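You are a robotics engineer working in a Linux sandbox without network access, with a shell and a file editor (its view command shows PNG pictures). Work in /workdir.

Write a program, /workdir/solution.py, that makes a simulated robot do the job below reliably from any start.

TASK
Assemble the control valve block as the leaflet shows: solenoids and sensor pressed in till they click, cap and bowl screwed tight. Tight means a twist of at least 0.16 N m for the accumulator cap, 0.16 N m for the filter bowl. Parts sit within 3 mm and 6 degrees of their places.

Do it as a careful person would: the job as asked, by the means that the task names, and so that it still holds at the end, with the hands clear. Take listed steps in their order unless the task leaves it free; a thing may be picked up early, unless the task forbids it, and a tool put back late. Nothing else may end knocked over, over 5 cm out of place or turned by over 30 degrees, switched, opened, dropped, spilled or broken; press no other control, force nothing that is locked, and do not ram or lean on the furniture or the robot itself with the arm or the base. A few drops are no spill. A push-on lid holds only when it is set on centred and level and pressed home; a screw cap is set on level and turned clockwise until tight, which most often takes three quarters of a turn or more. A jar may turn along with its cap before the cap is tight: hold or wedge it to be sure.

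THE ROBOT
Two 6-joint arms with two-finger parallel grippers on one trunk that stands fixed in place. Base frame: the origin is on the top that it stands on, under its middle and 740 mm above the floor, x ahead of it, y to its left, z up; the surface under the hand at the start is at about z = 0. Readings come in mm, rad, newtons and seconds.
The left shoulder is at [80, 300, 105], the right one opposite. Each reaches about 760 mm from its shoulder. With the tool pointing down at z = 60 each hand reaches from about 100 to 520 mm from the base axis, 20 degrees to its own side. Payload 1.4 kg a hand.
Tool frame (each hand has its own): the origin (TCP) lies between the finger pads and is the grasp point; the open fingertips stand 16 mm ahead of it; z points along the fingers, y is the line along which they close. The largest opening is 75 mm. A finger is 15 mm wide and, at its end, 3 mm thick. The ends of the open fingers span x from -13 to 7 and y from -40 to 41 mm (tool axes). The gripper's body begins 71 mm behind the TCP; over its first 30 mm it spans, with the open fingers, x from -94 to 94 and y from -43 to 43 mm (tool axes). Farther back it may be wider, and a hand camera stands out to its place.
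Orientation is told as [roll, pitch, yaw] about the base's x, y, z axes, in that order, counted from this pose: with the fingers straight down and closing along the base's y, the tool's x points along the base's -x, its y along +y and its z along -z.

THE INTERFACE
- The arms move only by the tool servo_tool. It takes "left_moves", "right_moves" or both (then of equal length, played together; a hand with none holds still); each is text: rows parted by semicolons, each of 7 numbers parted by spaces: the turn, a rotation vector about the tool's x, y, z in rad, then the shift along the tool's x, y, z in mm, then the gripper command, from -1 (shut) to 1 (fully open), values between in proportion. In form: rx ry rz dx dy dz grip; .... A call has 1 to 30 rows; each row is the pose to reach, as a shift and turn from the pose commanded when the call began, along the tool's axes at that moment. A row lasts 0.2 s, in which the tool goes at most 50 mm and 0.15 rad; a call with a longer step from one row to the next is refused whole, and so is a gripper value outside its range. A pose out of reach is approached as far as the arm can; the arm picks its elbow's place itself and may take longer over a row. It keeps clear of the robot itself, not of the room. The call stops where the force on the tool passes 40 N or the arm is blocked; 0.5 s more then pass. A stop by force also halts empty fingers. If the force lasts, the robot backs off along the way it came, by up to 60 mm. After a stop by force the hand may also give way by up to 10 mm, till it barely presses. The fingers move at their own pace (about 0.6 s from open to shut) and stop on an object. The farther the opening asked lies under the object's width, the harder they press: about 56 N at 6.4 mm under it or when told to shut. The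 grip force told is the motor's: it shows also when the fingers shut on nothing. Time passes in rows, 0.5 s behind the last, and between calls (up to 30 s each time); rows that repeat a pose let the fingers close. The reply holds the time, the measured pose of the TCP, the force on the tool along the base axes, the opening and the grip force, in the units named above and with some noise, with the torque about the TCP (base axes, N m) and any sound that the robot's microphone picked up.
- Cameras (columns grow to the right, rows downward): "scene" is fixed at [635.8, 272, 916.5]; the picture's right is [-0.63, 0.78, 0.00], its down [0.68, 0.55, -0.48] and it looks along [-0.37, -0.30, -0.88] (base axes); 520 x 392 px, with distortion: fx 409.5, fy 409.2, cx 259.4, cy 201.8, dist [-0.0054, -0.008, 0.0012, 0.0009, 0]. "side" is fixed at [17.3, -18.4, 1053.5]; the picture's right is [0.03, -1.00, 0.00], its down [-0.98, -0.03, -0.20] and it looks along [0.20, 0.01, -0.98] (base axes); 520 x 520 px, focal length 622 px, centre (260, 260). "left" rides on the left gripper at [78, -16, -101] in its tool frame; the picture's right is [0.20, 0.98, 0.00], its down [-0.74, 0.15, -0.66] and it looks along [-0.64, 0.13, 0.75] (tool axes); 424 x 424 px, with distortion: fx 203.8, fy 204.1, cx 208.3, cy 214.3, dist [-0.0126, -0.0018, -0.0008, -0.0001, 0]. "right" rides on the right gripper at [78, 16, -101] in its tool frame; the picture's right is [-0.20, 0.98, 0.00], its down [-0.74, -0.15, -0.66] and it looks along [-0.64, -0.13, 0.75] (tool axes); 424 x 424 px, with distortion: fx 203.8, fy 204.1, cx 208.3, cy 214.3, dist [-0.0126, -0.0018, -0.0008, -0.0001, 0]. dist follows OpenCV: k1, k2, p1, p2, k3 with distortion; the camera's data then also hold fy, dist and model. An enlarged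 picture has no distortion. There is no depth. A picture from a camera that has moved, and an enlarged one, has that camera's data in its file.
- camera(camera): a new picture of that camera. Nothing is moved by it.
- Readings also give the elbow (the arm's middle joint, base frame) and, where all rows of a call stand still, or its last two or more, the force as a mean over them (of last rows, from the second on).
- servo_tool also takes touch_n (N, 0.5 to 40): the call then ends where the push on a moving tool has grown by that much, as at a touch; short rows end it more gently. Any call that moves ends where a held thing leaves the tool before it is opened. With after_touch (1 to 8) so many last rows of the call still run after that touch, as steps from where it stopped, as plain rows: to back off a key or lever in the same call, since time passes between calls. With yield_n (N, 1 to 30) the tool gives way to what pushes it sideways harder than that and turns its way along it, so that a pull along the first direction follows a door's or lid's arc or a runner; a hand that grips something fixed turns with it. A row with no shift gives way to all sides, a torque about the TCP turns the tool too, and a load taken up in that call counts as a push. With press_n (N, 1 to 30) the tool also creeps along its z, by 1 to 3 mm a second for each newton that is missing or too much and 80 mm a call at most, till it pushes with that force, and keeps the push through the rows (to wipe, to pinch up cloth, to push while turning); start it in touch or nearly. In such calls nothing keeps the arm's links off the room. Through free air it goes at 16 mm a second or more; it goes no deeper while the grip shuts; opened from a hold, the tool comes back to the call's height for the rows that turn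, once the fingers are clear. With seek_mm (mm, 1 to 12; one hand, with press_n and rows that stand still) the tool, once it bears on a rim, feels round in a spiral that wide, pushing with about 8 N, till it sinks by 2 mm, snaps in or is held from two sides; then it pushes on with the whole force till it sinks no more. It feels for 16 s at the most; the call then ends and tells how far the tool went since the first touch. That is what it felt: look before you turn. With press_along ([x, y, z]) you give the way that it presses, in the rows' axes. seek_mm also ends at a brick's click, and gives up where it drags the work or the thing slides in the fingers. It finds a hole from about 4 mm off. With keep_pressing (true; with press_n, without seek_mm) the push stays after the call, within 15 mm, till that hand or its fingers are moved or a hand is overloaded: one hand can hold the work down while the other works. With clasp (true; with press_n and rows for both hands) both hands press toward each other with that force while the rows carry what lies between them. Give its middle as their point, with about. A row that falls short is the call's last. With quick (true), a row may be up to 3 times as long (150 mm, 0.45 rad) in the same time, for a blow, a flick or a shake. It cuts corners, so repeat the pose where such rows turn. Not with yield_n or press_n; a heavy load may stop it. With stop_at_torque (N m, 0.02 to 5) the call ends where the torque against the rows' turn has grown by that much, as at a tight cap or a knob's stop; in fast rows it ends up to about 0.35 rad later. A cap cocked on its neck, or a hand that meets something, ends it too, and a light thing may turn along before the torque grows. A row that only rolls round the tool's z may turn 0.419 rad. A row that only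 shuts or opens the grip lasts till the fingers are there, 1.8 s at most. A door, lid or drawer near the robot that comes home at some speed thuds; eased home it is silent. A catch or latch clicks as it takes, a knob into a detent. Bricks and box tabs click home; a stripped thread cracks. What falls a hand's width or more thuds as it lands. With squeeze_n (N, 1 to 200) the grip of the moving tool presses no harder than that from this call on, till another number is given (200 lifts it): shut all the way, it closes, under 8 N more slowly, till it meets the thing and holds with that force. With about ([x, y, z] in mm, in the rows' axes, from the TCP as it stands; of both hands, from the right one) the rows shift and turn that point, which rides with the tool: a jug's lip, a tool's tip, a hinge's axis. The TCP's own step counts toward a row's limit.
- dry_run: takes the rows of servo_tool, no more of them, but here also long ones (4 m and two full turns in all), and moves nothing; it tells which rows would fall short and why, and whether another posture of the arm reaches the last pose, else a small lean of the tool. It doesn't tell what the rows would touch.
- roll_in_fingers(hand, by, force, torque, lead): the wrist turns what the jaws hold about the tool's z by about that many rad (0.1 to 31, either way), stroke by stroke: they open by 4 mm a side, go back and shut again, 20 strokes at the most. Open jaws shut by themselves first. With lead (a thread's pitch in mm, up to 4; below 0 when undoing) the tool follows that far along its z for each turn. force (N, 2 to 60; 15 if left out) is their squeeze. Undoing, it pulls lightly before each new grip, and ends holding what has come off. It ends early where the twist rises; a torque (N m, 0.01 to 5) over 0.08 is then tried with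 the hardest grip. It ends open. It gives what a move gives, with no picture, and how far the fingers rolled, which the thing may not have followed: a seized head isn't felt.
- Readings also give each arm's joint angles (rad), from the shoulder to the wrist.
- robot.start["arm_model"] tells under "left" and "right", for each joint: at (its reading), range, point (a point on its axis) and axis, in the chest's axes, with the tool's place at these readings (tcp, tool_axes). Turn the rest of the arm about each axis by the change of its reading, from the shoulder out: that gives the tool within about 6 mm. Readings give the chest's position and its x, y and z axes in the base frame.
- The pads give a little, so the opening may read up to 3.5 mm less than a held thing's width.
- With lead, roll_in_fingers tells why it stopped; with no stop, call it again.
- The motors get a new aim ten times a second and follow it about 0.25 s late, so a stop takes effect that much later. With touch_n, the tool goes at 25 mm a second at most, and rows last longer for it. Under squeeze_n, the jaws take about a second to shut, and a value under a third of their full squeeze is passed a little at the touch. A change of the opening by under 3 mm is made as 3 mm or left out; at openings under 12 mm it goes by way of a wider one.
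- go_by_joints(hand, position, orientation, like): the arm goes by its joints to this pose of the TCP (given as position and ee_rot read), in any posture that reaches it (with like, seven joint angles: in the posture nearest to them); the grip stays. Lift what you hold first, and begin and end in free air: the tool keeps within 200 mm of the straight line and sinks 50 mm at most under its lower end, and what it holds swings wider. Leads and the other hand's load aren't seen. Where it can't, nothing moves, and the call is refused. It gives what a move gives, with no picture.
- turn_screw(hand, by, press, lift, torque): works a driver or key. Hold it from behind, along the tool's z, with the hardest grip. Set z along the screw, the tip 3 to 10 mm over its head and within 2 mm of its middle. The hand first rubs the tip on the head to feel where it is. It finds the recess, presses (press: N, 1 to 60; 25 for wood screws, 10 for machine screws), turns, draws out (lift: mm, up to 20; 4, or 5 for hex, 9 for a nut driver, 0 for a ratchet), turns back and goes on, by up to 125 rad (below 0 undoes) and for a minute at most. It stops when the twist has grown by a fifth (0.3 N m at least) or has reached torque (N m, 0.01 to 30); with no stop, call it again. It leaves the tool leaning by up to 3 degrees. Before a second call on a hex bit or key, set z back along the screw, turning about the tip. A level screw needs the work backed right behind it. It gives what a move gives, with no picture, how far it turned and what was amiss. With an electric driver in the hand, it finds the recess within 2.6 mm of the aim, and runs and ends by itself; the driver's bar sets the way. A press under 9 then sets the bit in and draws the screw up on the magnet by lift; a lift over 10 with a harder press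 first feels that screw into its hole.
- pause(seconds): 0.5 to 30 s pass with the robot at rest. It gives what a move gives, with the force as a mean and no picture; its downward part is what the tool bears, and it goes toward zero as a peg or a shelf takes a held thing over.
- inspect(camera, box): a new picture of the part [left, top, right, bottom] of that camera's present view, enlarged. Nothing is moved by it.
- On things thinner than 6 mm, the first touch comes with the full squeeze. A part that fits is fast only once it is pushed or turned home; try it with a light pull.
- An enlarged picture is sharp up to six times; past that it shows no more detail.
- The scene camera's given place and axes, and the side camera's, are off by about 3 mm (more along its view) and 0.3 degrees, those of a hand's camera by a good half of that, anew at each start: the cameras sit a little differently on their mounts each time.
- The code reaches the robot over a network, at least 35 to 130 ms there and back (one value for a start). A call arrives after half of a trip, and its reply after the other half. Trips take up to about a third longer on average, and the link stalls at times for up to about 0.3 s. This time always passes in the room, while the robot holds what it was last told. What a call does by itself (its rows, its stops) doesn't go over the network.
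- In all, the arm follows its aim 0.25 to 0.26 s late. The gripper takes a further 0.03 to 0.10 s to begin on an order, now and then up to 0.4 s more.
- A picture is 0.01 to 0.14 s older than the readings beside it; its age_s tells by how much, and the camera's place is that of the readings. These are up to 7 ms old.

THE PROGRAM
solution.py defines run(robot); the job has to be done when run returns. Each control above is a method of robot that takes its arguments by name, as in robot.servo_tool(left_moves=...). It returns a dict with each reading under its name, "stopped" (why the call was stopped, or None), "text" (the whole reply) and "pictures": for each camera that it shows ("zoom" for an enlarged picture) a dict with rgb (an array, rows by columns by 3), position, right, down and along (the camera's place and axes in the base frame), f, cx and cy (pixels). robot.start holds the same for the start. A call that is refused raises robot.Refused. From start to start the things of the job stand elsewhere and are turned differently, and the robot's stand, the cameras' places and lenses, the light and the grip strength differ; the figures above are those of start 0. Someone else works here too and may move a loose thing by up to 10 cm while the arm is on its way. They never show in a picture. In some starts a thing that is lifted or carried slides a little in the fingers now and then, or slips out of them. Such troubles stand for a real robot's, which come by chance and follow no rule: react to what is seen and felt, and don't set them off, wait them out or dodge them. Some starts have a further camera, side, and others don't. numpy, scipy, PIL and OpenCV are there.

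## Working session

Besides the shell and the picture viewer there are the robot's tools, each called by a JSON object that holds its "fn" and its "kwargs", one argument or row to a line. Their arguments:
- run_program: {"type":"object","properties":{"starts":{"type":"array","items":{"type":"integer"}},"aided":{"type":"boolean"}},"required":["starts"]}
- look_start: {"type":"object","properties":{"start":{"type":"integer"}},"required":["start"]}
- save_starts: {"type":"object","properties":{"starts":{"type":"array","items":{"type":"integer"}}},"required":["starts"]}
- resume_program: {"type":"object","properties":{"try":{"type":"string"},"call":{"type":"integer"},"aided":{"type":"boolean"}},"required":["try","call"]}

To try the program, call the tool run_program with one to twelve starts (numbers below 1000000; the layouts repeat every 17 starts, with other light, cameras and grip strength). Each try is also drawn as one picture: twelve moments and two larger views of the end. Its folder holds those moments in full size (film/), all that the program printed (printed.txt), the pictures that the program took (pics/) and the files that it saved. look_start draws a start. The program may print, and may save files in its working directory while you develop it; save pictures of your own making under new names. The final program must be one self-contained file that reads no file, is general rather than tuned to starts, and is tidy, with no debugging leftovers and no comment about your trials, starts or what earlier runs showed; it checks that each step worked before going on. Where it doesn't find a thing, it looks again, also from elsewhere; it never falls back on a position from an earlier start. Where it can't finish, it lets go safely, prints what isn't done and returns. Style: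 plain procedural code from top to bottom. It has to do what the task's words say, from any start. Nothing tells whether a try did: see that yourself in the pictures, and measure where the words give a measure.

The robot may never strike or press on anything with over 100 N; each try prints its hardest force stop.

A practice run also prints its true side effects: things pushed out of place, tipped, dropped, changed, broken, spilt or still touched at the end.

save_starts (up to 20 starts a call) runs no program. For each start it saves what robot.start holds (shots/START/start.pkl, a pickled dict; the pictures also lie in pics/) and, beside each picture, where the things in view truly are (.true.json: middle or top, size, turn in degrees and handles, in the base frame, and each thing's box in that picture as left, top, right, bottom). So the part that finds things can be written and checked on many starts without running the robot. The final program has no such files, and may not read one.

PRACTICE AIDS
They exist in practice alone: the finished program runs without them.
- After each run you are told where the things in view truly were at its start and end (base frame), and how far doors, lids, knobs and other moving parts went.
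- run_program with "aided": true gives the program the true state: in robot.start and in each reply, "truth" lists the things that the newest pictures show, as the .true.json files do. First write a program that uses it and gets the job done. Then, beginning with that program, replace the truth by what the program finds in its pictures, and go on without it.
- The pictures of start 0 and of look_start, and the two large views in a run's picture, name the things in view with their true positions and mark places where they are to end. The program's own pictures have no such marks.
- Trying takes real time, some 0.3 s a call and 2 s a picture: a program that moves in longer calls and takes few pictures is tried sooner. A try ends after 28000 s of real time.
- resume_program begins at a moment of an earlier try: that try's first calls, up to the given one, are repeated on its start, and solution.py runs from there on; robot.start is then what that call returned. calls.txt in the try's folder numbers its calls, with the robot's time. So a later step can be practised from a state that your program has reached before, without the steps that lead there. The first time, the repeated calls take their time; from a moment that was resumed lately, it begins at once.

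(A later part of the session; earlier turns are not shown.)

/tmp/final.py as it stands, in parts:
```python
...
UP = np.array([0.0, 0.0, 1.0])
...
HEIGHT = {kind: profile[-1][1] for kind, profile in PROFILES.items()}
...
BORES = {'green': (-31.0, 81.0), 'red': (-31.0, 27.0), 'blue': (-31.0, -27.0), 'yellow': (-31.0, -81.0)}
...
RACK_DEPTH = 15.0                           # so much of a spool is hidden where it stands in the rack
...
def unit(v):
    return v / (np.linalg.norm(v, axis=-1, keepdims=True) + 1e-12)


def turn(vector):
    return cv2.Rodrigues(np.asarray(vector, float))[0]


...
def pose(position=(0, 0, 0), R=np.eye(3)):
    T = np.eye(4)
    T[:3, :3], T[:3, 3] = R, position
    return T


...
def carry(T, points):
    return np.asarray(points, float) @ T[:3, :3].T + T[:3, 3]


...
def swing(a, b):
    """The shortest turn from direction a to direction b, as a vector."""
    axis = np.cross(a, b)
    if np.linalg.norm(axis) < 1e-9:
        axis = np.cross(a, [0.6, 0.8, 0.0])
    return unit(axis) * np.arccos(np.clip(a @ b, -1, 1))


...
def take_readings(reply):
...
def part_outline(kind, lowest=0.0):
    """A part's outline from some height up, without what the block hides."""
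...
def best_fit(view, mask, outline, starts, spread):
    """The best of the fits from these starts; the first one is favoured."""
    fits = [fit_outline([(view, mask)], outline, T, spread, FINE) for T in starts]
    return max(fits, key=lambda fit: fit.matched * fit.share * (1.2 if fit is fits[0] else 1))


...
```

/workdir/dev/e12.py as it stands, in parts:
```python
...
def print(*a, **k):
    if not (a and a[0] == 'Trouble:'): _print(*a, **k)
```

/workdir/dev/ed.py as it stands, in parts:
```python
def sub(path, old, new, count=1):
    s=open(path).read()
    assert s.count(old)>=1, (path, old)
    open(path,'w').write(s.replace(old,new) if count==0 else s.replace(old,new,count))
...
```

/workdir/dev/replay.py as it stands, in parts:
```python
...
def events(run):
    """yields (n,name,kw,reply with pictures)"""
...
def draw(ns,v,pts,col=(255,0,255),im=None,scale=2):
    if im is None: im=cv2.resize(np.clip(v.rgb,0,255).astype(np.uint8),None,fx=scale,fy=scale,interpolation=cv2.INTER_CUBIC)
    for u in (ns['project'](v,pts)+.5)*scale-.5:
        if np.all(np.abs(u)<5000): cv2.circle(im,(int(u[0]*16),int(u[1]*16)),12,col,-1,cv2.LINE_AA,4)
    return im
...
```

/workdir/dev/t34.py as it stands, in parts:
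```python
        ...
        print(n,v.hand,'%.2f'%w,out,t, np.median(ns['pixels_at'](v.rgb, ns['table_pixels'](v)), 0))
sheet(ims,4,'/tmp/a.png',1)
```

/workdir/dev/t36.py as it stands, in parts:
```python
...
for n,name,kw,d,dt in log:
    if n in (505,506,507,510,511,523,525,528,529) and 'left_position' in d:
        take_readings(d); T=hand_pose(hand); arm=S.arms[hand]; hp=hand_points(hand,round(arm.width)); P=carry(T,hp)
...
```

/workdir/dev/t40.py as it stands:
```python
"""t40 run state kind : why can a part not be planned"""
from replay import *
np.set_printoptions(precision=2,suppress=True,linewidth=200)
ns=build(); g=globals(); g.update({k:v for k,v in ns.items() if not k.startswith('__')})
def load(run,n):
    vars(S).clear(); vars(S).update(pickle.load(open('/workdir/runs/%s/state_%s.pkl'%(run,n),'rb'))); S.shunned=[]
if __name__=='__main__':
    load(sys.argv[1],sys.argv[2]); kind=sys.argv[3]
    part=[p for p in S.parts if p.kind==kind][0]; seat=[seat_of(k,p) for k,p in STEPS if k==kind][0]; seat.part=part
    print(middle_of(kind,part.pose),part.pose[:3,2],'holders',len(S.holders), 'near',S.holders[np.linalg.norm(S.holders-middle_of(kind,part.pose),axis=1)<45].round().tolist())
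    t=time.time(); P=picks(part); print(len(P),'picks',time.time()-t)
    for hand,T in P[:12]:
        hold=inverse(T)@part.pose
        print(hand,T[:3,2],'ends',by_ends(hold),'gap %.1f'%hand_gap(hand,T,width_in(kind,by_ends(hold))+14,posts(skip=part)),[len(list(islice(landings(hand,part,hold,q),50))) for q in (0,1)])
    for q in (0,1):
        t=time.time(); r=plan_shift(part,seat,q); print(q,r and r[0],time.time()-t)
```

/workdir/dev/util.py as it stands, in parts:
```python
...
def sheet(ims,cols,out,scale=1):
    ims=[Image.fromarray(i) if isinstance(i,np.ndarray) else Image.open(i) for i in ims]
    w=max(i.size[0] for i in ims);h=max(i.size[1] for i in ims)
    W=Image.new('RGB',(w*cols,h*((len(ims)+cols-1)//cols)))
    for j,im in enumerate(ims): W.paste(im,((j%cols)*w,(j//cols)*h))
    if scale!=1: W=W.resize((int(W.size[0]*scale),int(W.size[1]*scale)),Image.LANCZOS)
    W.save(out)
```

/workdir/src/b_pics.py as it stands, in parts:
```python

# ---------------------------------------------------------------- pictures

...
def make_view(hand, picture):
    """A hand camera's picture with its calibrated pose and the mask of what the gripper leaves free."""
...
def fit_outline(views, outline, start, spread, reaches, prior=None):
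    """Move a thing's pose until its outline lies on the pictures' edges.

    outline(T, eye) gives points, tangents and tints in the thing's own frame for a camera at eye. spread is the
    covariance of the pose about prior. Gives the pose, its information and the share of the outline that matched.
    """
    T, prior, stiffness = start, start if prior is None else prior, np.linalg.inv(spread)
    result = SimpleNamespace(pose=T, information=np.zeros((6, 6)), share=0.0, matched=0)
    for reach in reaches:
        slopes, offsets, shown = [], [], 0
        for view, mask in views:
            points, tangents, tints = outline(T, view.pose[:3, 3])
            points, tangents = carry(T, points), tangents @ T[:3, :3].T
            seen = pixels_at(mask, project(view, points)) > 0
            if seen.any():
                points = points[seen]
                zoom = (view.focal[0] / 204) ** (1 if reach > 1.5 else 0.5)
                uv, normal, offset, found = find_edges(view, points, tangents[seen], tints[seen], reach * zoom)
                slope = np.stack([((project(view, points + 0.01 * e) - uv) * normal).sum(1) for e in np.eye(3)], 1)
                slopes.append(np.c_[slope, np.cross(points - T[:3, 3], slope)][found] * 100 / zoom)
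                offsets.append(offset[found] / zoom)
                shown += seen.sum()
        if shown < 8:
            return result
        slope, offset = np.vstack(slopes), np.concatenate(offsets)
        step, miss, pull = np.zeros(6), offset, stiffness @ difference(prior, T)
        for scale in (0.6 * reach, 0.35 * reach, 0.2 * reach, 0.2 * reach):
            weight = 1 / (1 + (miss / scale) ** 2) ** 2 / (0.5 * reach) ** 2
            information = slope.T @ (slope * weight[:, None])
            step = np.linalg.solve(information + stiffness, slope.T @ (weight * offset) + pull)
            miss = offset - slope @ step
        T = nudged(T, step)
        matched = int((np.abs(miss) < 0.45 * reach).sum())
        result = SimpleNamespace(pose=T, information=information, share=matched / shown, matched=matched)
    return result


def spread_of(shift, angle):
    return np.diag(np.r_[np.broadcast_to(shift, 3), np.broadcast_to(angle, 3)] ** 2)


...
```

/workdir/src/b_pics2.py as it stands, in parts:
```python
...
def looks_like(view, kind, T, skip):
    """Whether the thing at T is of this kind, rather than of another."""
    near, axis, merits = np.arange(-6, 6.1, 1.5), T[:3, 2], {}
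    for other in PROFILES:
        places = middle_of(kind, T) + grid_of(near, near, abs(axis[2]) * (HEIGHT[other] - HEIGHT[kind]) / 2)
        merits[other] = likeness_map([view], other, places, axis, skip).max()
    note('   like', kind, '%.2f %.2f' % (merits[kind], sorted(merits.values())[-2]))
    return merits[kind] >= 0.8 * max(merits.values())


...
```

```bash
cd /workdir; sed -n '44,90p' src/b_pics2.py; cat dev/ed.py; cat dev/t19.py; grep -h "measure\|other" runs/035*/notes.txt | awk '{for(i=1;i<=NF;i++) if ($i=="share") print $(i+1)}' | sort -n | awk '{a[NR]=$1} END {print NR, a[1],a[int(NR*0.02)],a[int(NR*0.05)],a[int(NR*0.1)],a[int(NR*0.5)]}'
```

```text
    return outline


@lru_cache(None)
def template(kind, elevation, upright):
    """Edge points with tangents, and face points with colours, of a part seen from +x, so many degrees up."""
    sight = about_y(-np.radians(elevation))[:, 0]
    middle = HEIGHT[kind] / 2 * UP
    points, tangents = part_edges(kind, middle + 250 * sight)
    seams = [z for (_, _, below), (_, z, above) in zip(PROFILES[kind], PROFILES[kind][1:]) if below != above]
    clear = in_sight(kind, points, middle - 900 * sight) | np.isin(points[:, 2], seams + [0, HEIGHT[kind]])
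    lowest = RACK_DEPTH if kind in BORES and upright else 0
    clear &= points[:, 2] >= lowest
    edges = np.flatnonzero(clear)[np.linspace(0, clear.sum() - 1, 60).astype(int)]
    spots, colours, areas = [], [], []
    for (r0, z0, colour), (r1, z1, _) in zip(PROFILES[kind], PROFILES[kind][1:]):
        for share in (0.25, 0.5, 0.75):
            r, z = r0 + share * (r1 - r0), z0 + share * (z1 - z0)
            ring = circle((0, 0, z), r, 19)[0]
            facing = (unit(ring * [1, 1, 0]) * (z1 - z0) + UP * (r0 - r1)) @ sight
            steep = facing > 0.3 * np.hypot(r1 - r0, z1 - z0)
            spots.append(ring)
            areas.append(r * facing * steep * (z >= lowest) * in_sight(kind, ring, middle + 250 * sight))
            colours += [colour + (' tipped' if not upright else '' if r0 == r1 else ' end')] * len(ring)
    total = np.cumsum(np.concatenate(areas))
    faces = np.searchsorted(total, (np.arange(36) + 0.5) / 36 * total[-1])
    return points[edges], tangents[edges], np.vstack(spots)[faces], np.array(colours)[faces]


def feature_maps(view):
    """Lightness and two hues against the table's colour, and the direction of edges as doubled angles."""
    if view.maps is None:
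        table = np.median(pixels_at(view.rgb, table_pixels(view)), 0)
        r, g, b = np.moveaxis(np.log((cv2.GaussianBlur(view.rgb, (0, 0), 0.7) + 12) / (table + 12)), 2, 0)
        tones = np.dstack([(r + g + b) / 3, r - g, b - (r + g) / 2])
        slopes = [cv2.Sobel(tones, -1, 1 - k, k) / 8 for k in (0, 1)]
        field = ((slopes[0] + 1j * slopes[1]) ** 2).sum(2)
        field /= np.abs(field) + 0.04 ** 2
        busy = cv2.dilate(cv2.blur(np.abs(field), (2, 2)) * view.free, np.ones((35, 35)))
        field = cv2.GaussianBlur(np.dstack([field.real, field.imag]), (0, 0), 0.8)
        bright = np.clip(0.6 * np.log(267 / (table + 12)).mean(), 0.05, 0.2)
        white = np.clip(tones[..., 0] / bright, 0, 1) * np.clip(4 * tones[..., 1] / bright, 0, 1)
        white *= tones[..., 2] > -0.35
        view.maps = SimpleNamespace(tones=tones, busy=busy, white=white, edges=field[..., 0] + 1j * field[..., 1])
    return view.maps


def sub(path, old, new, count=1):
    s=open(path).read()
    assert s.count(old)>=1, (path, old)
    open(path,'w').write(s.replace(old,new) if count==0 else s.replace(old,new,count))
def between(path, a, b, new):
    s=open(path).read(); i=s.index(a); j=s.index(b,i) if b else len(s)
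    open(path,'w').write(s[:i]+new+s[j:])
"""kinematic dry run of the whole job: t19.py first last move_chance drop_chance seed"""
from replay import *
import copy, builtins
ns=build(globals())
np.set_printoptions(precision=2,suppress=True,linewidth=200)
BASE=pickle.load(open('../runs/019_start18/state_%d.pkl'%sorted(int(f.split('_')[-1][:-4]) for f in glob.glob('../runs/019_start18/state_*.pkl'))[1],'rb'))
def layout(s):
    seen={}
    for f in glob.glob('../shots/%d/pics/*.true.json'%s):
        for t in json.load(open(f))['things']: seen[(t['name'],tuple(t.get('centre',t.get('top',[]))))]=t
    return list(seen.values())
W=SimpleNamespace()
class Rob:
    class Refused(Exception): pass
def setup(s):
    vars(S).clear(); vars(S).update(copy.deepcopy(BASE)); S.robot=Rob; S.parts=[]; S.shunned=[]; S.tried_spots=[]; S.clicked=False
    rel=S.holders-np.r_[S.estimate[:2],0]
    for t in layout(s):
        if t['name'] in KIND:
            k=KIND[t['name']]; c=np.array(t['centre'],float); T=pose(c-HEIGHT[k]/2*UP)
            if t['tilt']: T=turned_about(T,c,np.array([0,-.23,0]))
            S.parts.append(SimpleNamespace(kind=k,pose=T,last=c,fitted=False,true=T))
        if t['name']=='leaflet':
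            yaw=np.radians(t['yaw']+90); S.leaflet=pose(np.r_[t['centre'][:2],0]-about_z(yaw)@[96.5,0,0],about_z(yaw))
    y=[p for p in S.parts if p.kind=='yellow'][0].pose[:2,3]
    S.estimate[:3]=y[0]+49,y[1]-285,0; S.holders=rel+np.r_[S.estimate[:2],0]
    for h,a in S.arms.items():
        a.read=a.aim=tool_pose(h,motor_angles(h,stance(h,(250,480*SIDE[h],150),0,.3))); a.torque=np.zeros(3); a.force=np.zeros(3); a.grip=a.width=0.
    W.rows=0; W.strokes=0; W.said=[]; W.dropping=None
def free_place(part,centre,reach,lying):
    for _ in range(300):
        d=rng.uniform(-1,1,2)
        if np.hypot(*d)>1: continue
        c=np.r_[centre[:2]+d*reach,0]
        T=at_rest(part.kind,pose(c,about_z(rng.uniform(0,7))@about_y(np.pi/2))) if lying else pose(c)
        cyl=posts(skip=part); cyl[1,2]=47; cyl[2:4,2]=30
        if gap(part_hull(part.kind,T)+UP,cyl)>1 and c[0]>20: return T
    return None
def send(hand,aims,pushing=False):
    arm=S.arms[hand]; W.rows+=len(aims); prev=arm.aim
    for a in aims:
        d=difference(a,prev); prev=a
        if np.linalg.norm(d[:3])>50 or np.linalg.norm(d[3:])>.15: W.said.append('LONG ROW')
        q=joint_angles(hand,a)
        if min((q-JOINT_LOW).min(),(JOINT_HIGH-q).min())<-.045: W.said.append('LIMIT %s %s'%(hand,q))
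    arm.read=arm.aim=aims[-1]
    if arm.held is not None:
        arm.held.true=hand_pose(hand)@arm.hold
        if W.dropping and arm.held.true[2,3]>45:
            part,arm.held=arm.held,None; W.dropping=None; part.last=carry(hand_pose(hand),TIP); arm.width=0
            part.true=free_place(part,part.last,130,True); W.said.append('drop %s %s'%(part.kind,middle_of(part.kind,part.true)[:2]))
            raise Trouble('slip')
    else:
        tip=carry(hand_pose(hand),TIP); arm.width=arm.grip
        if arm.grip==0:
            for p in S.parts:
                l=carry(inverse(p.true),tip)
                if np.hypot(*l[:2])<9 and 0<l[2]<HEIGHT[p.kind]-1: arm.width=width_in(p.kind,by_ends(inverse(hand_pose(hand))@p.true))
    return dict(stopped=None,text='')
def robot_allows(hand,way,goals):
    hp=hand_points(hand,round(S.arms[hand].grip)); hp=hp[hp[:,0]<20]
    for T in goals:
        x,y,z=carry(T,hp).T; r=np.hypot(x,y)
        box=np.linalg.norm(np.maximum([np.abs(x-60)-36,np.abs(np.abs(y)-300)-100,z-50],0),axis=0).min()
        if min(box,r.min()-22,np.hypot(np.maximum(r-47,0),np.maximum(z-47,0)).min())<10: return False
    return True
def looks_like(*a): return True
def snap(*a): return None
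def sight_block(*a): return None
def check_hold(*a): pass
def regard(*a): return block_pose()
def push_down(*a): S.clicked=True
def examine(hand,part,reach):
    for p in S.parts:
        if p.kind==part.kind and np.linalg.norm(middle_of(p.kind,p.true)-middle_of(p.kind,part.pose))<reach+3: return None,p.true
    return None,None
def notice_moves(hand,view,target):
    for p in S.parts:
        if not p.fitted and p.true[2,2]>.9 and np.abs(p.true[:2,3]-target.last[:2]).max()<100 and (p is not target or p.pose is None): place_at(p,p.true)
def take_looks(looks):
    for l in looks: go_to(*l)
    return looks
def likely_poses(views,kind,xs,ys,tried):
    for p in S.parts:
        m=middle_of(kind,p.true)
        if p.kind==kind and p.pose is None and xs[0]<m[0]<xs[-1] and ys[0]<m[1]<ys[-1]: yield p.true
def seated_level(hand,seat):
    if np.linalg.norm(seat.part.true[:2,3]-seated(seat,0)[:2,3])>3 or seat.part.true[2,3]<10: return None
    seat.part.pose=seat.part.true=seated(seat,seat.home); seat.part.fitted=True; return seat.home
_stroke=stroke
def stroke(*a):
    _stroke(*a); W.strokes+=1; return 1.0*(W.strokes%2==0)
_let_go=let_go
def let_go(hand,T,*a):
    S.arms[hand].held.true=T; part=S.arms[hand].held; _let_go(hand,T,*a); part.true=T
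def print(*a): W.said.append(' '.join(map(str,a)))
def note(*a):
    if a[0]=='=====' and a[-1]: W.said.append('shift %s %d'%(a[1],a[-1][0]))
if __name__=='__main__':
  a,b,pm,pd,seed=int(sys.argv[1]),int(sys.argv[2]),float(sys.argv[3]),float(sys.argv[4]),int(sys.argv[5])
  for s in range(a,b):
    rng=np.random.default_rng(seed*100+s); setup(s); t0=time.time(); left=0
    for kind,place in STEPS:
        seat=seat_of(kind,place)
        part=min([p for p in S.parts if p.kind==kind and not p.fitted],key=lambda p:np.linalg.norm(p.last-seated(seat,0)[:3,3]))
        if rng.random()<pm:
            T=free_place(part,part.true[:3,3],100,False); part.true=part.true if T is None else T
        W.dropping=rng.random()<pd; n=len(W.said); where=middle_of(kind,part.true)[:2]
        if not attempt(fit_part,seat,tries=2):
            W.said.append('FAILED %s at %s'%(kind,middle_of(kind,seat.part.true))); left+=1
            pickle.dump((dict(vars(S),robot=None),seat),open('/tmp/fail_%d_%d_%s.pkl'%(seed,s,kind),'wb'))
            for arm in S.arms.values(): arm.held=None
            seat.part.pose=seat.part.true=seated(seat,seat.home); seat.part.fitted=True
    said=[x for i,x in enumerate(W.said) if x not in W.said[max(0,i-1):i] and x!='Trouble: slip']
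    builtins.print(s,'left',left,'rows',W.rows,'%.0fs'%(time.time()-t0),' | '.join(said)[:900],flush=True)
459 0.11 0.38 0.79 0.84 0.93
```

```bash
cd /workdir; PYTHONPATH=dev python3 - <<'E'
from ed import *
p='src/b_pics.py'
sub(p,'''    covariance of the pose about prior. Gives the pose, its information and the share of the outline that matched.
''','''    covariance of the pose about prior. Gives the pose, its information, and the share of the outline that matched:
    in all, and among the edges of the direction that matched least.
''')
sub(p,"information=np.zeros((6, 6)), share=0.0, matched=0)","information=np.zeros((6, 6)), share=0.0, least=0.0, matched=0)")
sub(p,"        slopes, offsets, shown = [], [], 0\n","        slopes, offsets, normals, shown, facing = [], [], [], 0, 1e-6 * np.eye(2)\n")
sub(p,"                shown += seen.sum()\n","                normals.append(normal[found])\n                shown, facing = shown + seen.sum(), facing + normal.T @ normal\n")
sub(p,'''        matched = int((np.abs(miss) < 0.45 * reach).sum())
        result = SimpleNamespace(pose=T, information=information, share=matched / shown, matched=matched)
''','''        good = np.vstack(normals)[np.abs(miss) < 0.45 * reach]
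        result = SimpleNamespace(pose=T, information=information, share=len(good) / shown, matched=len(good),
                                 least=np.linalg.eigvals(np.linalg.solve(facing, good.T @ good)).real.min())
''')
E
cd dev; cat > t42.py <<'E'
"""refit logged measures: share and least"""
from t40 import *
import re
def replayed(run):
    """yields (n, name, view) with S from the latest checkpoint"""
    d='/workdir/runs/'+run; states=sorted(int(f.split('_')[-1][:-4]) for f in glob.glob(d+'/state_*.pkl'))
    for n,name,kw,r in events(d):
        if n-1 in states: load(run,n-1)
        if n==0: continue
        if name in('camera','inspect'):
            v=make_view(kw['camera'],list(r['pictures'].values())[0]); yield n,name,v
        elif 'left_position' in r: take_readings(r)
if __name__=='__main__':
  for run in sys.argv[1:]:
    L={}
    for l in open('/workdir/runs/%s/notes.txt'%run):
        m=re.match(r'(\d+) measure (\w+) .* at \[(.*?)\] \[(.*?)\] share ([\d.]+)',l)
        if m: kind=m[2]; L.setdefault(int(m[1]),[]).append((kind,m[3],m[4],float(m[5])))
        m=re.match(r'(\d+) +other \[(.*?)\] \[(.*?)\] share ([\d.]+)',l)
        if m: L[int(m[1])].append((kind,m[2],m[3],float(m[4])))
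    for n,name,v in replayed(run):
        if name=='inspect' and n in L and n>50:
            kind,mid,ax,sh=max(L[n],key=lambda e:e[3])
            if sh<0.45: continue
            mid=np.array(mid.split(),float); ax=unit(np.array(ax.split(),float))
            T=pose(mid-ax*HEIGHT[kind]/2,turn(swing(UP,ax)))
            f=best_fit(v,v.free,part_outline(kind,RACK_DEPTH*(kind in BORES and T[2,2]>.7)),[T],spread_of(3,.05))
            print(run,n,kind,mid,ax,'logged %.2f share %.2f least %.2f'%(sh,f.share,f.least),f.matched,flush=True)
E
(python3 t42.py 036_start1 036_start10 036_start3 036_start2 > /tmp/m1.txt &  python3 t42.py 036_start12 036_start13 036_start15 036_start5 > /tmp/m2.txt; wait); cat /tmp/m1.txt /tmp/m2.txt | wc -l;  cat /tmp/m1.txt /tmp/m2.txt | awk '$(NF-1)<0.62 || $(NF-3)<0.72' | cut -c5-150
```

```text
748
start1 123 cap [218.78 266.15  13.14] [-0.05 -0.04  1.  ] logged 0.48 share 0.49 least 0.41 101
start1 124 cap [217.91 265.84  14.46] [-0.05 -0.04  1.  ] logged 0.46 share 0.45 least 0.39 93
start1 128 cap [217.39 265.56  15.12] [-0.08 -0.08  0.99] logged 0.52 share 0.47 least 0.46 100
start1 135 cap [217.56 267.58  18.38] [-0.37 -0.93 -0.  ] logged 0.46 share 0.38 least 0.32 67
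start1 163 cap [217.64 265.58  13.88] [0. 0. 1.] logged 0.45 share 0.46 least 0.42 93
start1 166 cap [310.64  76.79  34.  ] [-0.  1.  0.] logged 0.49 share 0.43 least 0.38 77
start1 214 cap [ 316.46 -183.     30.81] [ 0.04 -0.99 -0.16] logged 0.49 share 0.53 least 0.40 95
start1 217 cap [ 297.62 -183.87   26.61] [ 0.   -0.94 -0.33] logged 0.57 share 0.58 least 0.52 84
start1 237 cap [ 295.52 -179.46   19.5 ] [-0.    0.98  0.19] logged 0.57 share 0.43 least 0.28 59
start1 242 cap [ 293.02 -180.3    13.21] [0.   0.94 0.33] logged 0.64 share 0.61 least 0.48 76
start1 247 cap [ 281.03 -178.97   14.22] [-0.    0.98  0.22] logged 0.64 share 0.66 least 0.44 104
start1 904 red [303.01  92.63  10.97] [-0.1   0.99  0.02] logged 0.62 share 0.62 least 0.58 106
start1 920 red [306.08  96.86   4.75] [-0.18  0.98  0.  ] logged 0.75 share 0.72 least 0.57 150
start10 347 bowl [ 347.11 -262.92   21.06] [ 0.    1.   -0.07] logged 0.69 share 0.69 least 0.26 83
start10 352 bowl [ 343.71 -263.61    9.48] [ 0.    1.   -0.07] logged 0.82 share 0.83 least 0.31 86
start10 357 bowl [ 344.48 -263.75    7.3 ] [ 0.    1.   -0.06] logged 0.82 share 0.71 least 0.25 45
start10 362 bowl [ 343.3  -263.83    9.69] [ 0.    1.   -0.06] logged 0.81 share 0.81 least 0.17 83
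start3 114 piston [335.15 225.48  64.19] [-0.05  0.    1.  ] logged 0.49 share 0.52 least 0.49 97
start3 203 cap [498.82 200.89  19.83] [-0.01 -0.    1.  ] logged 0.68 share 0.64 least 0.61 129
start3 212 cap [501.49 200.37  17.05] [-0.01 -0.01  1.  ] logged 0.70 share 0.69 least 0.62 129
start3 331 cap [144.91  62.86  17.35] [-0.  0.  1.] logged 0.68 share 0.70 least 0.64 140
start3 341 cap [145.38  61.53  16.17] [-0.  0.  1.] logged 0.72 share 0.70 least 0.64 130
start3 451 cap [424.26 413.18  18.48] [-0. -0.  1.] logged 0.67 share 0.68 least 0.68 138
start3 520 cap [428.28 411.61  18.53] [-0.01 -0.    1.  ] logged 0.68 share 0.68 least 0.66 135
start3 529 cap [435.97 418.53  10.27] [-0.01 -0.    1.  ] logged 0.67 share 0.68 least 0.63 127
start3 924 red [266.76 434.4   27.83] [-0.  0.  1.] logged 0.95 share 0.57 least 0.54 102
start3 1065 red [139.41  72.96  39.23] [-0.    0.03  1.  ] logged 0.92 share 0.55 least 0.49 98
start2 690 yellow [ 590.55 -413.06   30.93] [0.12 0.04 0.99] logged 0.48 share 0.50 least 0.28 95
start2 866 solenoid [352.9   90.88  69.74] [ 0.98 -0.18 -0.01] logged 0.84 share 0.69 least 0.65 177
start2 870 solenoid [353.34  90.98  70.12] [ 0.98 -0.18 -0.01] logged 0.85 share 0.65 least 0.62 167
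start12 152 cap [ 237.77 -186.87   19.05] [0.92 0.   0.39] logged 0.56 share 0.57 least 0.07 36
start12 170 cap [ 306.05 -270.26   31.73] [ 0.01 -1.   -0.01] logged 0.47 share 0.32 least 0.05 34
start12 173 cap [ 292.14 -270.12   19.12] [-0.    1.    0.02] logged 0.68 share 0.76 least 0.04 71
start12 178 cap [ 283.19 -269.93   12.91] [-0.  1.  0.] logged 0.76 share 0.77 least 0.05 71
start12 183 cap [ 278.67 -270.5     0.93] [-0.  1.  0.] logged 0.61 share 0.61 least 0.04 71
start12 306 cartridge [ 243.75 -271.28   20.24] [ 0.29 -0.02  0.96] logged 0.70 share 0.37 least 0.11 60
start12 346 cartridge [479.13 103.85   5.97] [ 0.41 -0.83 -0.38] logged 0.45 share 0.46 least 0.37 112
start12 350 cartridge [463.67 106.26  19.6 ] [-0.22  0.06  0.97] logged 0.50 share 0.25 least 0.18 59
start12 386 cartridge [460.63 104.58  22.25] [-0.16  0.13  0.98] logged 0.45 share 0.21 least 0.17 50
start12 432 cartridge [ 245.15 -270.94   21.77] [ 0.02 -0.02  1.  ] logged 0.83 share 0.32 least 0.04 51
start12 551 cartridge [ 246.78 -271.02   21.7 ] [ 0.16 -0.02  0.99] logged 0.90 share 0.34 least 0.06 53
start12 592 cartridge [461.84 106.98  20.68] [-0.22 -0.    0.98] logged 0.51 share 0.24 least 0.18 57
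start12 675 cartridge [ 243.87 -271.07   22.18] [-0.01 -0.02  1.  ] logged 0.86 share 0.30 least 0.03 57
start12 691 cartridge [457.27 101.63  20.8 ] [0.01 0.2  0.98] logged 0.57 share 0.26 least 0.16 64
start5 740 solenoid [305.37  90.89  68.99] [-0.17  0.99  0.01] logged 0.81 share 0.68 least 0.60 201
start5 902 solenoid [150.56  68.54  12.58] [-0.22 -0.98 -0.  ] logged 0.70 share 0.69 least 0.63 211
```

```bash
cd /workdir/dev; grep -h "bowl\|cartridge\|piston" /tmp/m1.txt /tmp/m2.txt | grep -v " 1. *\]" | cut -c5-130 | awk '{k=$1$3; if (c[k]++<3) print}' | head -30; cat > t43.py <<'E'
from t42 import *
ims=[]
for spec in sys.argv[1:]:
    run,n,kind=spec.split(':'); n=int(n)
    l=[x for x in open('/tmp/m1.txt').readlines()+open('/tmp/m2.txt').readlines() if x.startswith('%s %d '%(run,n))][0]
    mid,ax=[np.array(x.split(),float) for x in re.findall(r'\[(.*?)\]',l)]; ax=unit(ax)
    for k,name,v in replayed(run):
        if k==n: break
    best=None
    for s in (1,-1):
        T=pose(mid-s*ax*HEIGHT[kind]/2,turn(swing(UP,s*ax)))
        f=best_fit(v,v.free,part_outline(kind),[T],spread_of(3,.05)); print(spec,s,'%.2f %.2f'%(f.share,f.least),f.matched)
        pts=carry(f.pose,part_outline(kind)(f.pose,v.pose[:3,3])[0])
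        ims.append(cv2.resize(draw(ns,v,pts,scale=1),(400,400)))
sheet(ims,4,'/tmp/a.png',.85)
E
```

```text
start10 233 cartridge [61.62 58.16 12.78] [ 0.66 -0.75  0.  ] logged 0.91 share 0.89 least 0.84 222
start10 238 cartridge [59.83 58.78 13.91] [ 0.66 -0.75 -0.  ] logged 0.97 share 0.96 least 0.95 211
start10 242 cartridge [60.47 58.28 13.94] [ 0.66 -0.75 -0.  ] logged 0.95 share 0.94 least 0.91 204
start10 347 bowl [ 347.11 -262.92   21.06] [ 0.    1.   -0.07] logged 0.69 share 0.69 least 0.26 83
start10 352 bowl [ 343.71 -263.61    9.48] [ 0.    1.   -0.07] logged 0.82 share 0.83 least 0.31 86
start10 357 bowl [ 344.48 -263.75    7.3 ] [ 0.    1.   -0.06] logged 0.82 share 0.71 least 0.25 45
start3 117 piston [324.13 337.79  12.27] [0.58 0.81 0.01] logged 0.88 share 0.89 least 0.84 239
start3 122 piston [324.05 337.93  12.29] [0.58 0.81 0.01] logged 0.86 share 0.87 least 0.77 233
start3 127 piston [323.9  337.63  12.23] [0.58 0.81 0.01] logged 0.86 share 0.86 least 0.79 232
start12 306 cartridge [ 243.75 -271.28   20.24] [ 0.29 -0.02  0.96] logged 0.70 share 0.37 least 0.11 60
start12 346 cartridge [479.13 103.85   5.97] [ 0.41 -0.83 -0.38] logged 0.45 share 0.46 least 0.37 112
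start12 350 cartridge [463.67 106.26  19.6 ] [-0.22  0.06  0.97] logged 0.50 share 0.25 least 0.18 59
start13 208 cartridge [418.42 -47.44  14.1 ] [-0.2   0.98  0.  ] logged 0.92 share 0.95 least 0.92 227
start13 214 cartridge [417.98 -48.96  13.72] [-0.19  0.98 -0.01] logged 0.96 share 0.95 least 0.94 229
start13 218 cartridge [418.36 -49.2   13.79] [-0.2   0.98 -0.  ] logged 0.89 share 0.87 least 0.84 206
start5 209 cartridge [425.81 339.82  13.84] [0.99 0.14 0.  ] logged 0.90 share 0.91 least 0.87 226
start5 214 cartridge [426.4  338.31  14.06] [0.99 0.14 0.01] logged 0.93 share 0.94 least 0.93 222
start5 218 cartridge [426.37 339.52  14.08] [0.99 0.14 0.  ] logged 0.96 share 0.93 least 0.91 223
```

```bash
cd /workdir; ls; wc -l src/*.py; cat src/a_base.py
```

```text
__pycache__
dev
pics
runs
shots
solution.py
src
start0
  292 src/a_base.py
  244 src/b_pics.py
  309 src/b_pics2.py
  158 src/c_move.py
  333 src/d_plan.py
  245 src/e_find.py
  399 src/f_work.py
 1980 total
"""Assemble the control valve block as its leaflet shows.

Lengths are mm and angles rad. A pose is a 4 x 4 matrix in the base frame. The hand cameras
find everything; the block is also their target for calibrating the arms.
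"""
import re
from functools import lru_cache
from itertools import chain, islice, product
from types import SimpleNamespace

import cv2
import numpy as np
from scipy.spatial.transform import Rotation

HANDS = ('left', 'right')
SIDE = {'left': 1.0, 'right': -1.0}
UP = np.array([0.0, 0.0, 1.0])


# ---------------------------------------------------------------- the things

def spool_profile(r, colour):
    outline = [(0, 0), (r - 1, 0), (r, 1), (r, 8), (3, 8), (3, 13), (r, 13), (r, 19), (3, 19), (3, 24), (r, 24),
               (r, 32), (4, 32), (4, 55), (3, 56), (0, 56)]
    return [(a, z, colour) for a, z in outline]


# Every part is a turned shape: (radius, height, colour of the face that starts there), from foot to top.
PROFILES = {
    'piston': [(0, 0, 'steel'), (11, 0, 'steel'), (12, 1, 'steel'), (12, 5, 'dark'), (12, 8, 'steel'),
               (12, 26, 'dark'), (12, 29, 'steel'), (12, 33, 'steel'), (11, 34, 'steel'), (0, 34, 'steel')],
    'cap': [(0, 0, 'slate'), (19.5, 0, 'slate'), (19.5, 26, 'slate'), (17.5, 28, 'slate'), (0, 28, 'slate')],
    'cartridge': [(0, 0, 'dark'), (13, 0, 'dark'), (14, 1, 'dark'), (13.9, 3, 'orange'), (13.9, 42, 'dark'),
                  (14, 44, 'dark'), (13, 45, 'dark'), (0, 45, 'dark')],
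    'bowl': [(0, 0, 'dark'), (22.5, 0, 'dark'), (22.5, 50, 'dark'), (20.5, 52, 'dark'), (0, 52, 'dark')],
    'sensor': [(0, 0, 'brass'), (3.3, 0, 'brass'), (4, 0.7, 'brass'), (4, 12, 'brass'), (10.5, 12, 'brass'),
               (10.5, 20, 'brass'), (9, 20, 'white'), (9, 35.3, 'white'), (6, 36, 'white'), (6, 44, 'white'),
               (0, 44, 'white')],
    'green': spool_profile(7, 'green'),
    'red': spool_profile(5, 'red'),
    'blue': spool_profile(8, 'blue'),
    'yellow': spool_profile(6, 'yellow'),
    'solenoid': [(0, 0, 'olive'), (9.5, 0, 'olive'), (10.5, 1, 'olive'), (10.5, 6, 'olive'), (14, 6, 'olive'),
                 (14, 36, 'dark'), (14.25, 36, 'dark'), (14.25, 43, 'dark'), (7, 44, 'dark'), (7, 53, 'dark'),
                 (5.5, 53, 'dark'), (0, 53, 'dark')],
}
RADIUS = {kind: max(v[0] for v in profile) for kind, profile in PROFILES.items()}
HEIGHT = {kind: profile[-1][1] for kind, profile in PROFILES.items()}

# The block's own frame lies on its top face; x points from the row of bores to the row of necks.
BLOCK_TOP = 56.0
BLOCK_FACE = (-55.0, 60.7, -111.8, 111.8)
BLOCK_PLATE = (-72.0, 76.0, -136.0, 136.0)
PLATE_TOP, BOLT_TOP = 12.0, 18.0
BORES = {'green': (-31.0, 81.0), 'red': (-31.0, 27.0), 'blue': (-31.0, -27.0), 'yellow': (-31.0, -81.0)}
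ACCUMULATOR, FILTER, SENSOR_PORT = (31.0, 75.0), (31.0, -8.0), (31.0, -82.0)
NECK_TOP = 10.0
RACK_DEPTH = 15.0                           # so much of a spool is hidden where it stands in the rack
LEAFLET = (420.0, 193.0, 265.0)             # its width, and the depth and height of its sloping face
RING_TINT = {'green': (-1.0, -0.4, -0.9), 'red': (0.0, -1.0, -1.0), 'blue': (-1.0, -0.7, 0.0),
             'yellow': (0.1, -0.1, -1.0)}

S = SimpleNamespace()       # all that is known about this start; filled by run()


class Trouble(Exception):
    """A step did not work."""


# ---------------------------------------------------------------- geometry

def unit(v):
    return v / (np.linalg.norm(v, axis=-1, keepdims=True) + 1e-12)


def turn(vector):
    return cv2.Rodrigues(np.asarray(vector, float))[0]


def turn_vector(R):
    return Rotation.from_matrix(R).as_rotvec()


def about_x(a):
    return np.array([[1, 0, 0], [0, np.cos(a), -np.sin(a)], [0, np.sin(a), np.cos(a)]])


def about_y(a):
    return np.array([[np.cos(a), 0, np.sin(a)], [0, 1, 0], [-np.sin(a), 0, np.cos(a)]])


def about_z(a):
    return np.array([[np.cos(a), -np.sin(a), 0], [np.sin(a), np.cos(a), 0], [0, 0, 1]])


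def pose(position=(0, 0, 0), R=np.eye(3)):
    T = np.eye(4)
    T[:3, :3], T[:3, 3] = R, position
    return T


def inverse(T):
    return pose(-T[:3, :3].T @ T[:3, 3], T[:3, :3].T)


def carry(T, points):
    return np.asarray(points, float) @ T[:3, :3].T + T[:3, 3]


def nudged(T, step):
    """T shifted by step[:3] and turned by step[3:] about its own origin, both in base axes."""
    return pose(T[:3, 3] + step[:3], turn(step[3:]) @ T[:3, :3])


def difference(T, origin):
    """The step that nudges origin to T."""
    return np.r_[T[:3, 3] - origin[:3, 3], turn_vector(T[:3, :3] @ origin[:3, :3].T)]


def shifted(T, step):
    return pose(T[:3, 3] + step, T[:3, :3])


def raised(T, height):
    return shifted(T, height * UP)


def turned_about(T, point, vector):
    R = turn(vector)
    return pose(point + R @ (T[:3, 3] - point), R @ T[:3, :3])


def swing(a, b):
    """The shortest turn from direction a to direction b, as a vector."""
    axis = np.cross(a, b)
    if np.linalg.norm(axis) < 1e-9:
        axis = np.cross(a, [0.6, 0.8, 0.0])
    return unit(axis) * np.arccos(np.clip(a @ b, -1, 1))


def tilt_of(T):
    return np.arccos(np.clip(T[2, 2], -1, 1))


def middle_of(kind, T):
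    return carry(T, HEIGHT[kind] / 2 * UP)


def circle(centre, radius, count):
    """Points on a level circle and its anticlockwise tangents."""
    a = np.arange(count) * 2 * np.pi / count
    out = np.c_[np.cos(a), np.sin(a), 0 * a]
    return np.asarray(centre, float) + radius * out, np.cross(UP, out)


def segment(start, end, count):
    start, end = np.array(start, float), np.array(end, float)
    return start + np.outer((np.arange(count) + 0.5) / count, end - start), np.tile(unit(end - start), (count, 1))


# ---------------------------------------------------------------- the arms

DOWN = np.diag([-1.0, 1.0, -1.0])
MIRROR = np.diag([1.0, -1.0, 1.0, 1.0])
ARM_BASE = np.array([60.0, 300.0, 105.0])       # of the left arm; the right one is its mirror image
ARM_FOOT, ARM_FOOT_TOP = (23.0, 97.0, 199.0, 401.0), 52.0
UPPER_ARM, FOREARM, WRIST, HAND = 264.0, np.array([-60.0, 0.0, 245.0]), 74.0, np.array([44.0, 0.0, 166.3])
JOINT_LOW = np.array([-2.5, -1.45, 0.55, -1.5, 0.3, -1.97])
JOINT_HIGH = np.array([2.5, 1.95, 2.95, 1.5, 2.85, 1.97])
TIP = np.array([1.0, 0.0, 15.0])                # between the fingertips, in the tool frame


def arm_base(hand):
    return ARM_BASE * [1, SIDE[hand], 1]


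def tool_pose(hand, q):
    R = about_z(-q[0])
    p = ARM_BASE + R @ [20.0, 0, 0]
    for angle, link in zip(q[1:4], (UPPER_ARM * UP, FOREARM, WRIST * UP)):
        R = R @ about_y(angle)
        p = p + R @ link
    R = R @ about_x(-q[4]) @ about_y(q[5]) @ about_x(np.pi / 2)
    T = pose(p + R @ HAND, R)
    return T if hand == 'left' else MIRROR @ T @ MIRROR


def joint_angles(hand, T):
    """The six joint angles for a tool pose; out of reach, the elbow comes out straight."""
    T = T if hand == 'left' else MIRROR @ T @ MIRROR
    wrist = T[:3, 3] - T[:3, :3] @ HAND - ARM_BASE
    q1 = -np.arctan2(wrist[1], wrist[0])
    R = about_z(q1) @ T[:3, :3]
    q5 = np.arccos(np.clip(-R[1, 2], -1, 1))
    pitch = np.arctan2(R[0, 2], R[2, 2]) % (2 * np.pi)
    out, up = np.hypot(*wrist[:2]) - 20 - WRIST * np.sin(pitch), wrist[2] - WRIST * np.cos(pitch)
    fore = np.linalg.norm(FOREARM)
    bend = np.arccos(np.clip((out ** 2 + up ** 2 - UPPER_ARM ** 2 - fore ** 2) / (2 * UPPER_ARM * fore), -1, 1))
    q2 = np.arctan2(out, up) - np.arctan2(fore * np.sin(bend), UPPER_ARM + fore * np.cos(bend))
    q3 = bend + np.arctan2(-FOREARM[0], FOREARM[2])
    roll = about_x(q5) @ about_y(-pitch) @ R @ about_x(-np.pi / 2)
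    return np.array([q1, q2, q3, pitch - q2 - q3, q5, np.arctan2(roll[0, 2], roll[0, 0])])


# The estimate holds the block's x, y and yaw, then for each arm: six joint offsets, the shift and
# turn of its foot, and the shift and turn of its camera's mount.
ARM_TERMS = {'left': slice(3, 21), 'right': slice(21, 39)}
ARM_GUESS = np.r_[0, 0, -0.01, 0.013, 0.003, 0.002, 1.5, 0, -4, 0, -0.015, 0, np.zeros(6)]
ARM_SPREAD = np.r_[0.007, 0.004, 0.007, 0.045, 0.025, 0.04, 10, 3, 3, 0.004, 0.004, 0.004,
                   np.full(3, 1.5), np.full(3, 0.003)]
JOINT_SCATTER = np.array([0.0016, 0.0008, 0.0007, 0.001, 0.0008, 0.0008])


def joint_errors(hand, q, estimate):
    """How far the joints stand from their readings: their offsets, and their sag under the arm's weight."""
    wrist = 1.66 * np.sin(q[1] + q[2] + q[3]) - 0.14 * np.cos(q[5])
    elbow = wrist + 5.1 * np.sin(q[1] + q[2] - 0.24)
    shoulder = elbow + 8.2 * np.sin(q[1])
    sag = np.array([0, 0.85 * shoulder, 1.5 * elbow, 2.8 * wrist + 1.4 * np.tanh(10 * wrist), 0, 0]) / 1000
    return estimate[ARM_TERMS[hand]][:6] + sag


def foot_error(hand, estimate):
    foot = pose(arm_base(hand))
    return nudged(foot, estimate[ARM_TERMS[hand]][6:12]) @ inverse(foot)


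def true_pose(hand, read, estimate):
    q = joint_angles(hand, read)
    return foot_error(hand, estimate) @ tool_pose(hand, q + joint_errors(hand, q, estimate))


def motor_angles(hand, T):
    """What the joints must read for the tool to be truly at T."""
    q = joint_angles(hand, inverse(foot_error(hand, S.estimate)) @ T)
    return q - joint_errors(hand, q - joint_errors(hand, q, S.estimate), S.estimate)


def reach_margin(hand, T):
    q = motor_angles(hand, T)
    return min((q - JOINT_LOW).min(), (JOINT_HIGH - q).min())


def block_pose(estimate=None):
    x, y, yaw = (S.estimate if estimate is None else estimate)[:3]
    return pose((x, y, BLOCK_TOP), about_z(yaw))


def hand_pose(hand):
    return true_pose(hand, S.arms[hand].read, S.estimate)


def take_readings(reply):
    for hand, arm in S.arms.items():
        turned = Rotation.from_euler('xyz', reply[hand + '_ee_rot']).as_matrix()
        arm.read = pose(reply[hand + '_position'], turned @ DOWN)
        arm.width = reply[hand + '_grip_width']
        arm.force = np.array(reply[hand + '_contact_force'])
        arm.torque = np.array(reply[hand + '_wrist_torque'])
    return reply


def stance(hand, tip, yaw, lean):
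    """The tool pose with the fingertips at a point, yawed from the arm's own direction and leaning outward."""
    out = np.asarray(tip, float) - arm_base(hand)
    R = about_z(np.arctan2(out[1], out[0]) + yaw) @ about_y(-lean) @ DOWN
    return pose(tip - R @ TIP, R)


def upper_arm_gap(hand, T, points):
    """How near points that ride with the tool come to its own upper arm."""
    q = joint_angles(hand, inverse(foot_error(hand, S.estimate)) @ T)
    link = pose(ARM_BASE + about_z(-q[0]) @ [20.0, 0, 0], about_z(-q[0]) @ about_y(q[1]))
    x, y, z = carry(inverse(link), carry(tool_pose(hand, q), points) * [1, SIDE[hand], 1]).T
    return np.maximum(np.hypot(x, z - np.clip(z, 0, UPPER_ARM)) - 32, np.abs(y) - 38).min()


def within_reach(hand, T):
    """T, leant outward about the fingertips and drawn away from the arm's base no more than the arm needs; or None."""
    tip = carry(T, TIP)
    out = (tip - arm_base(hand)) * [1, 1, 0]
    near = max(0.0, 170 - np.linalg.norm(out))
    lean, away = 0.0, 0.0
    while lean < 1 and away < 100:
        leant = shifted(turned_about(T, tip, lean * np.cross(unit(out), UP)), (away + 2 * near * lean) * unit(out))
        if reach_margin(hand, leant) < 0:
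            lean += 0.02
        elif np.linalg.norm(out) < 260 and upper_arm_gap(hand, leant, hand_points(hand, 40)) < 7:
            away += 4
        else:
            return leant
    return None
```

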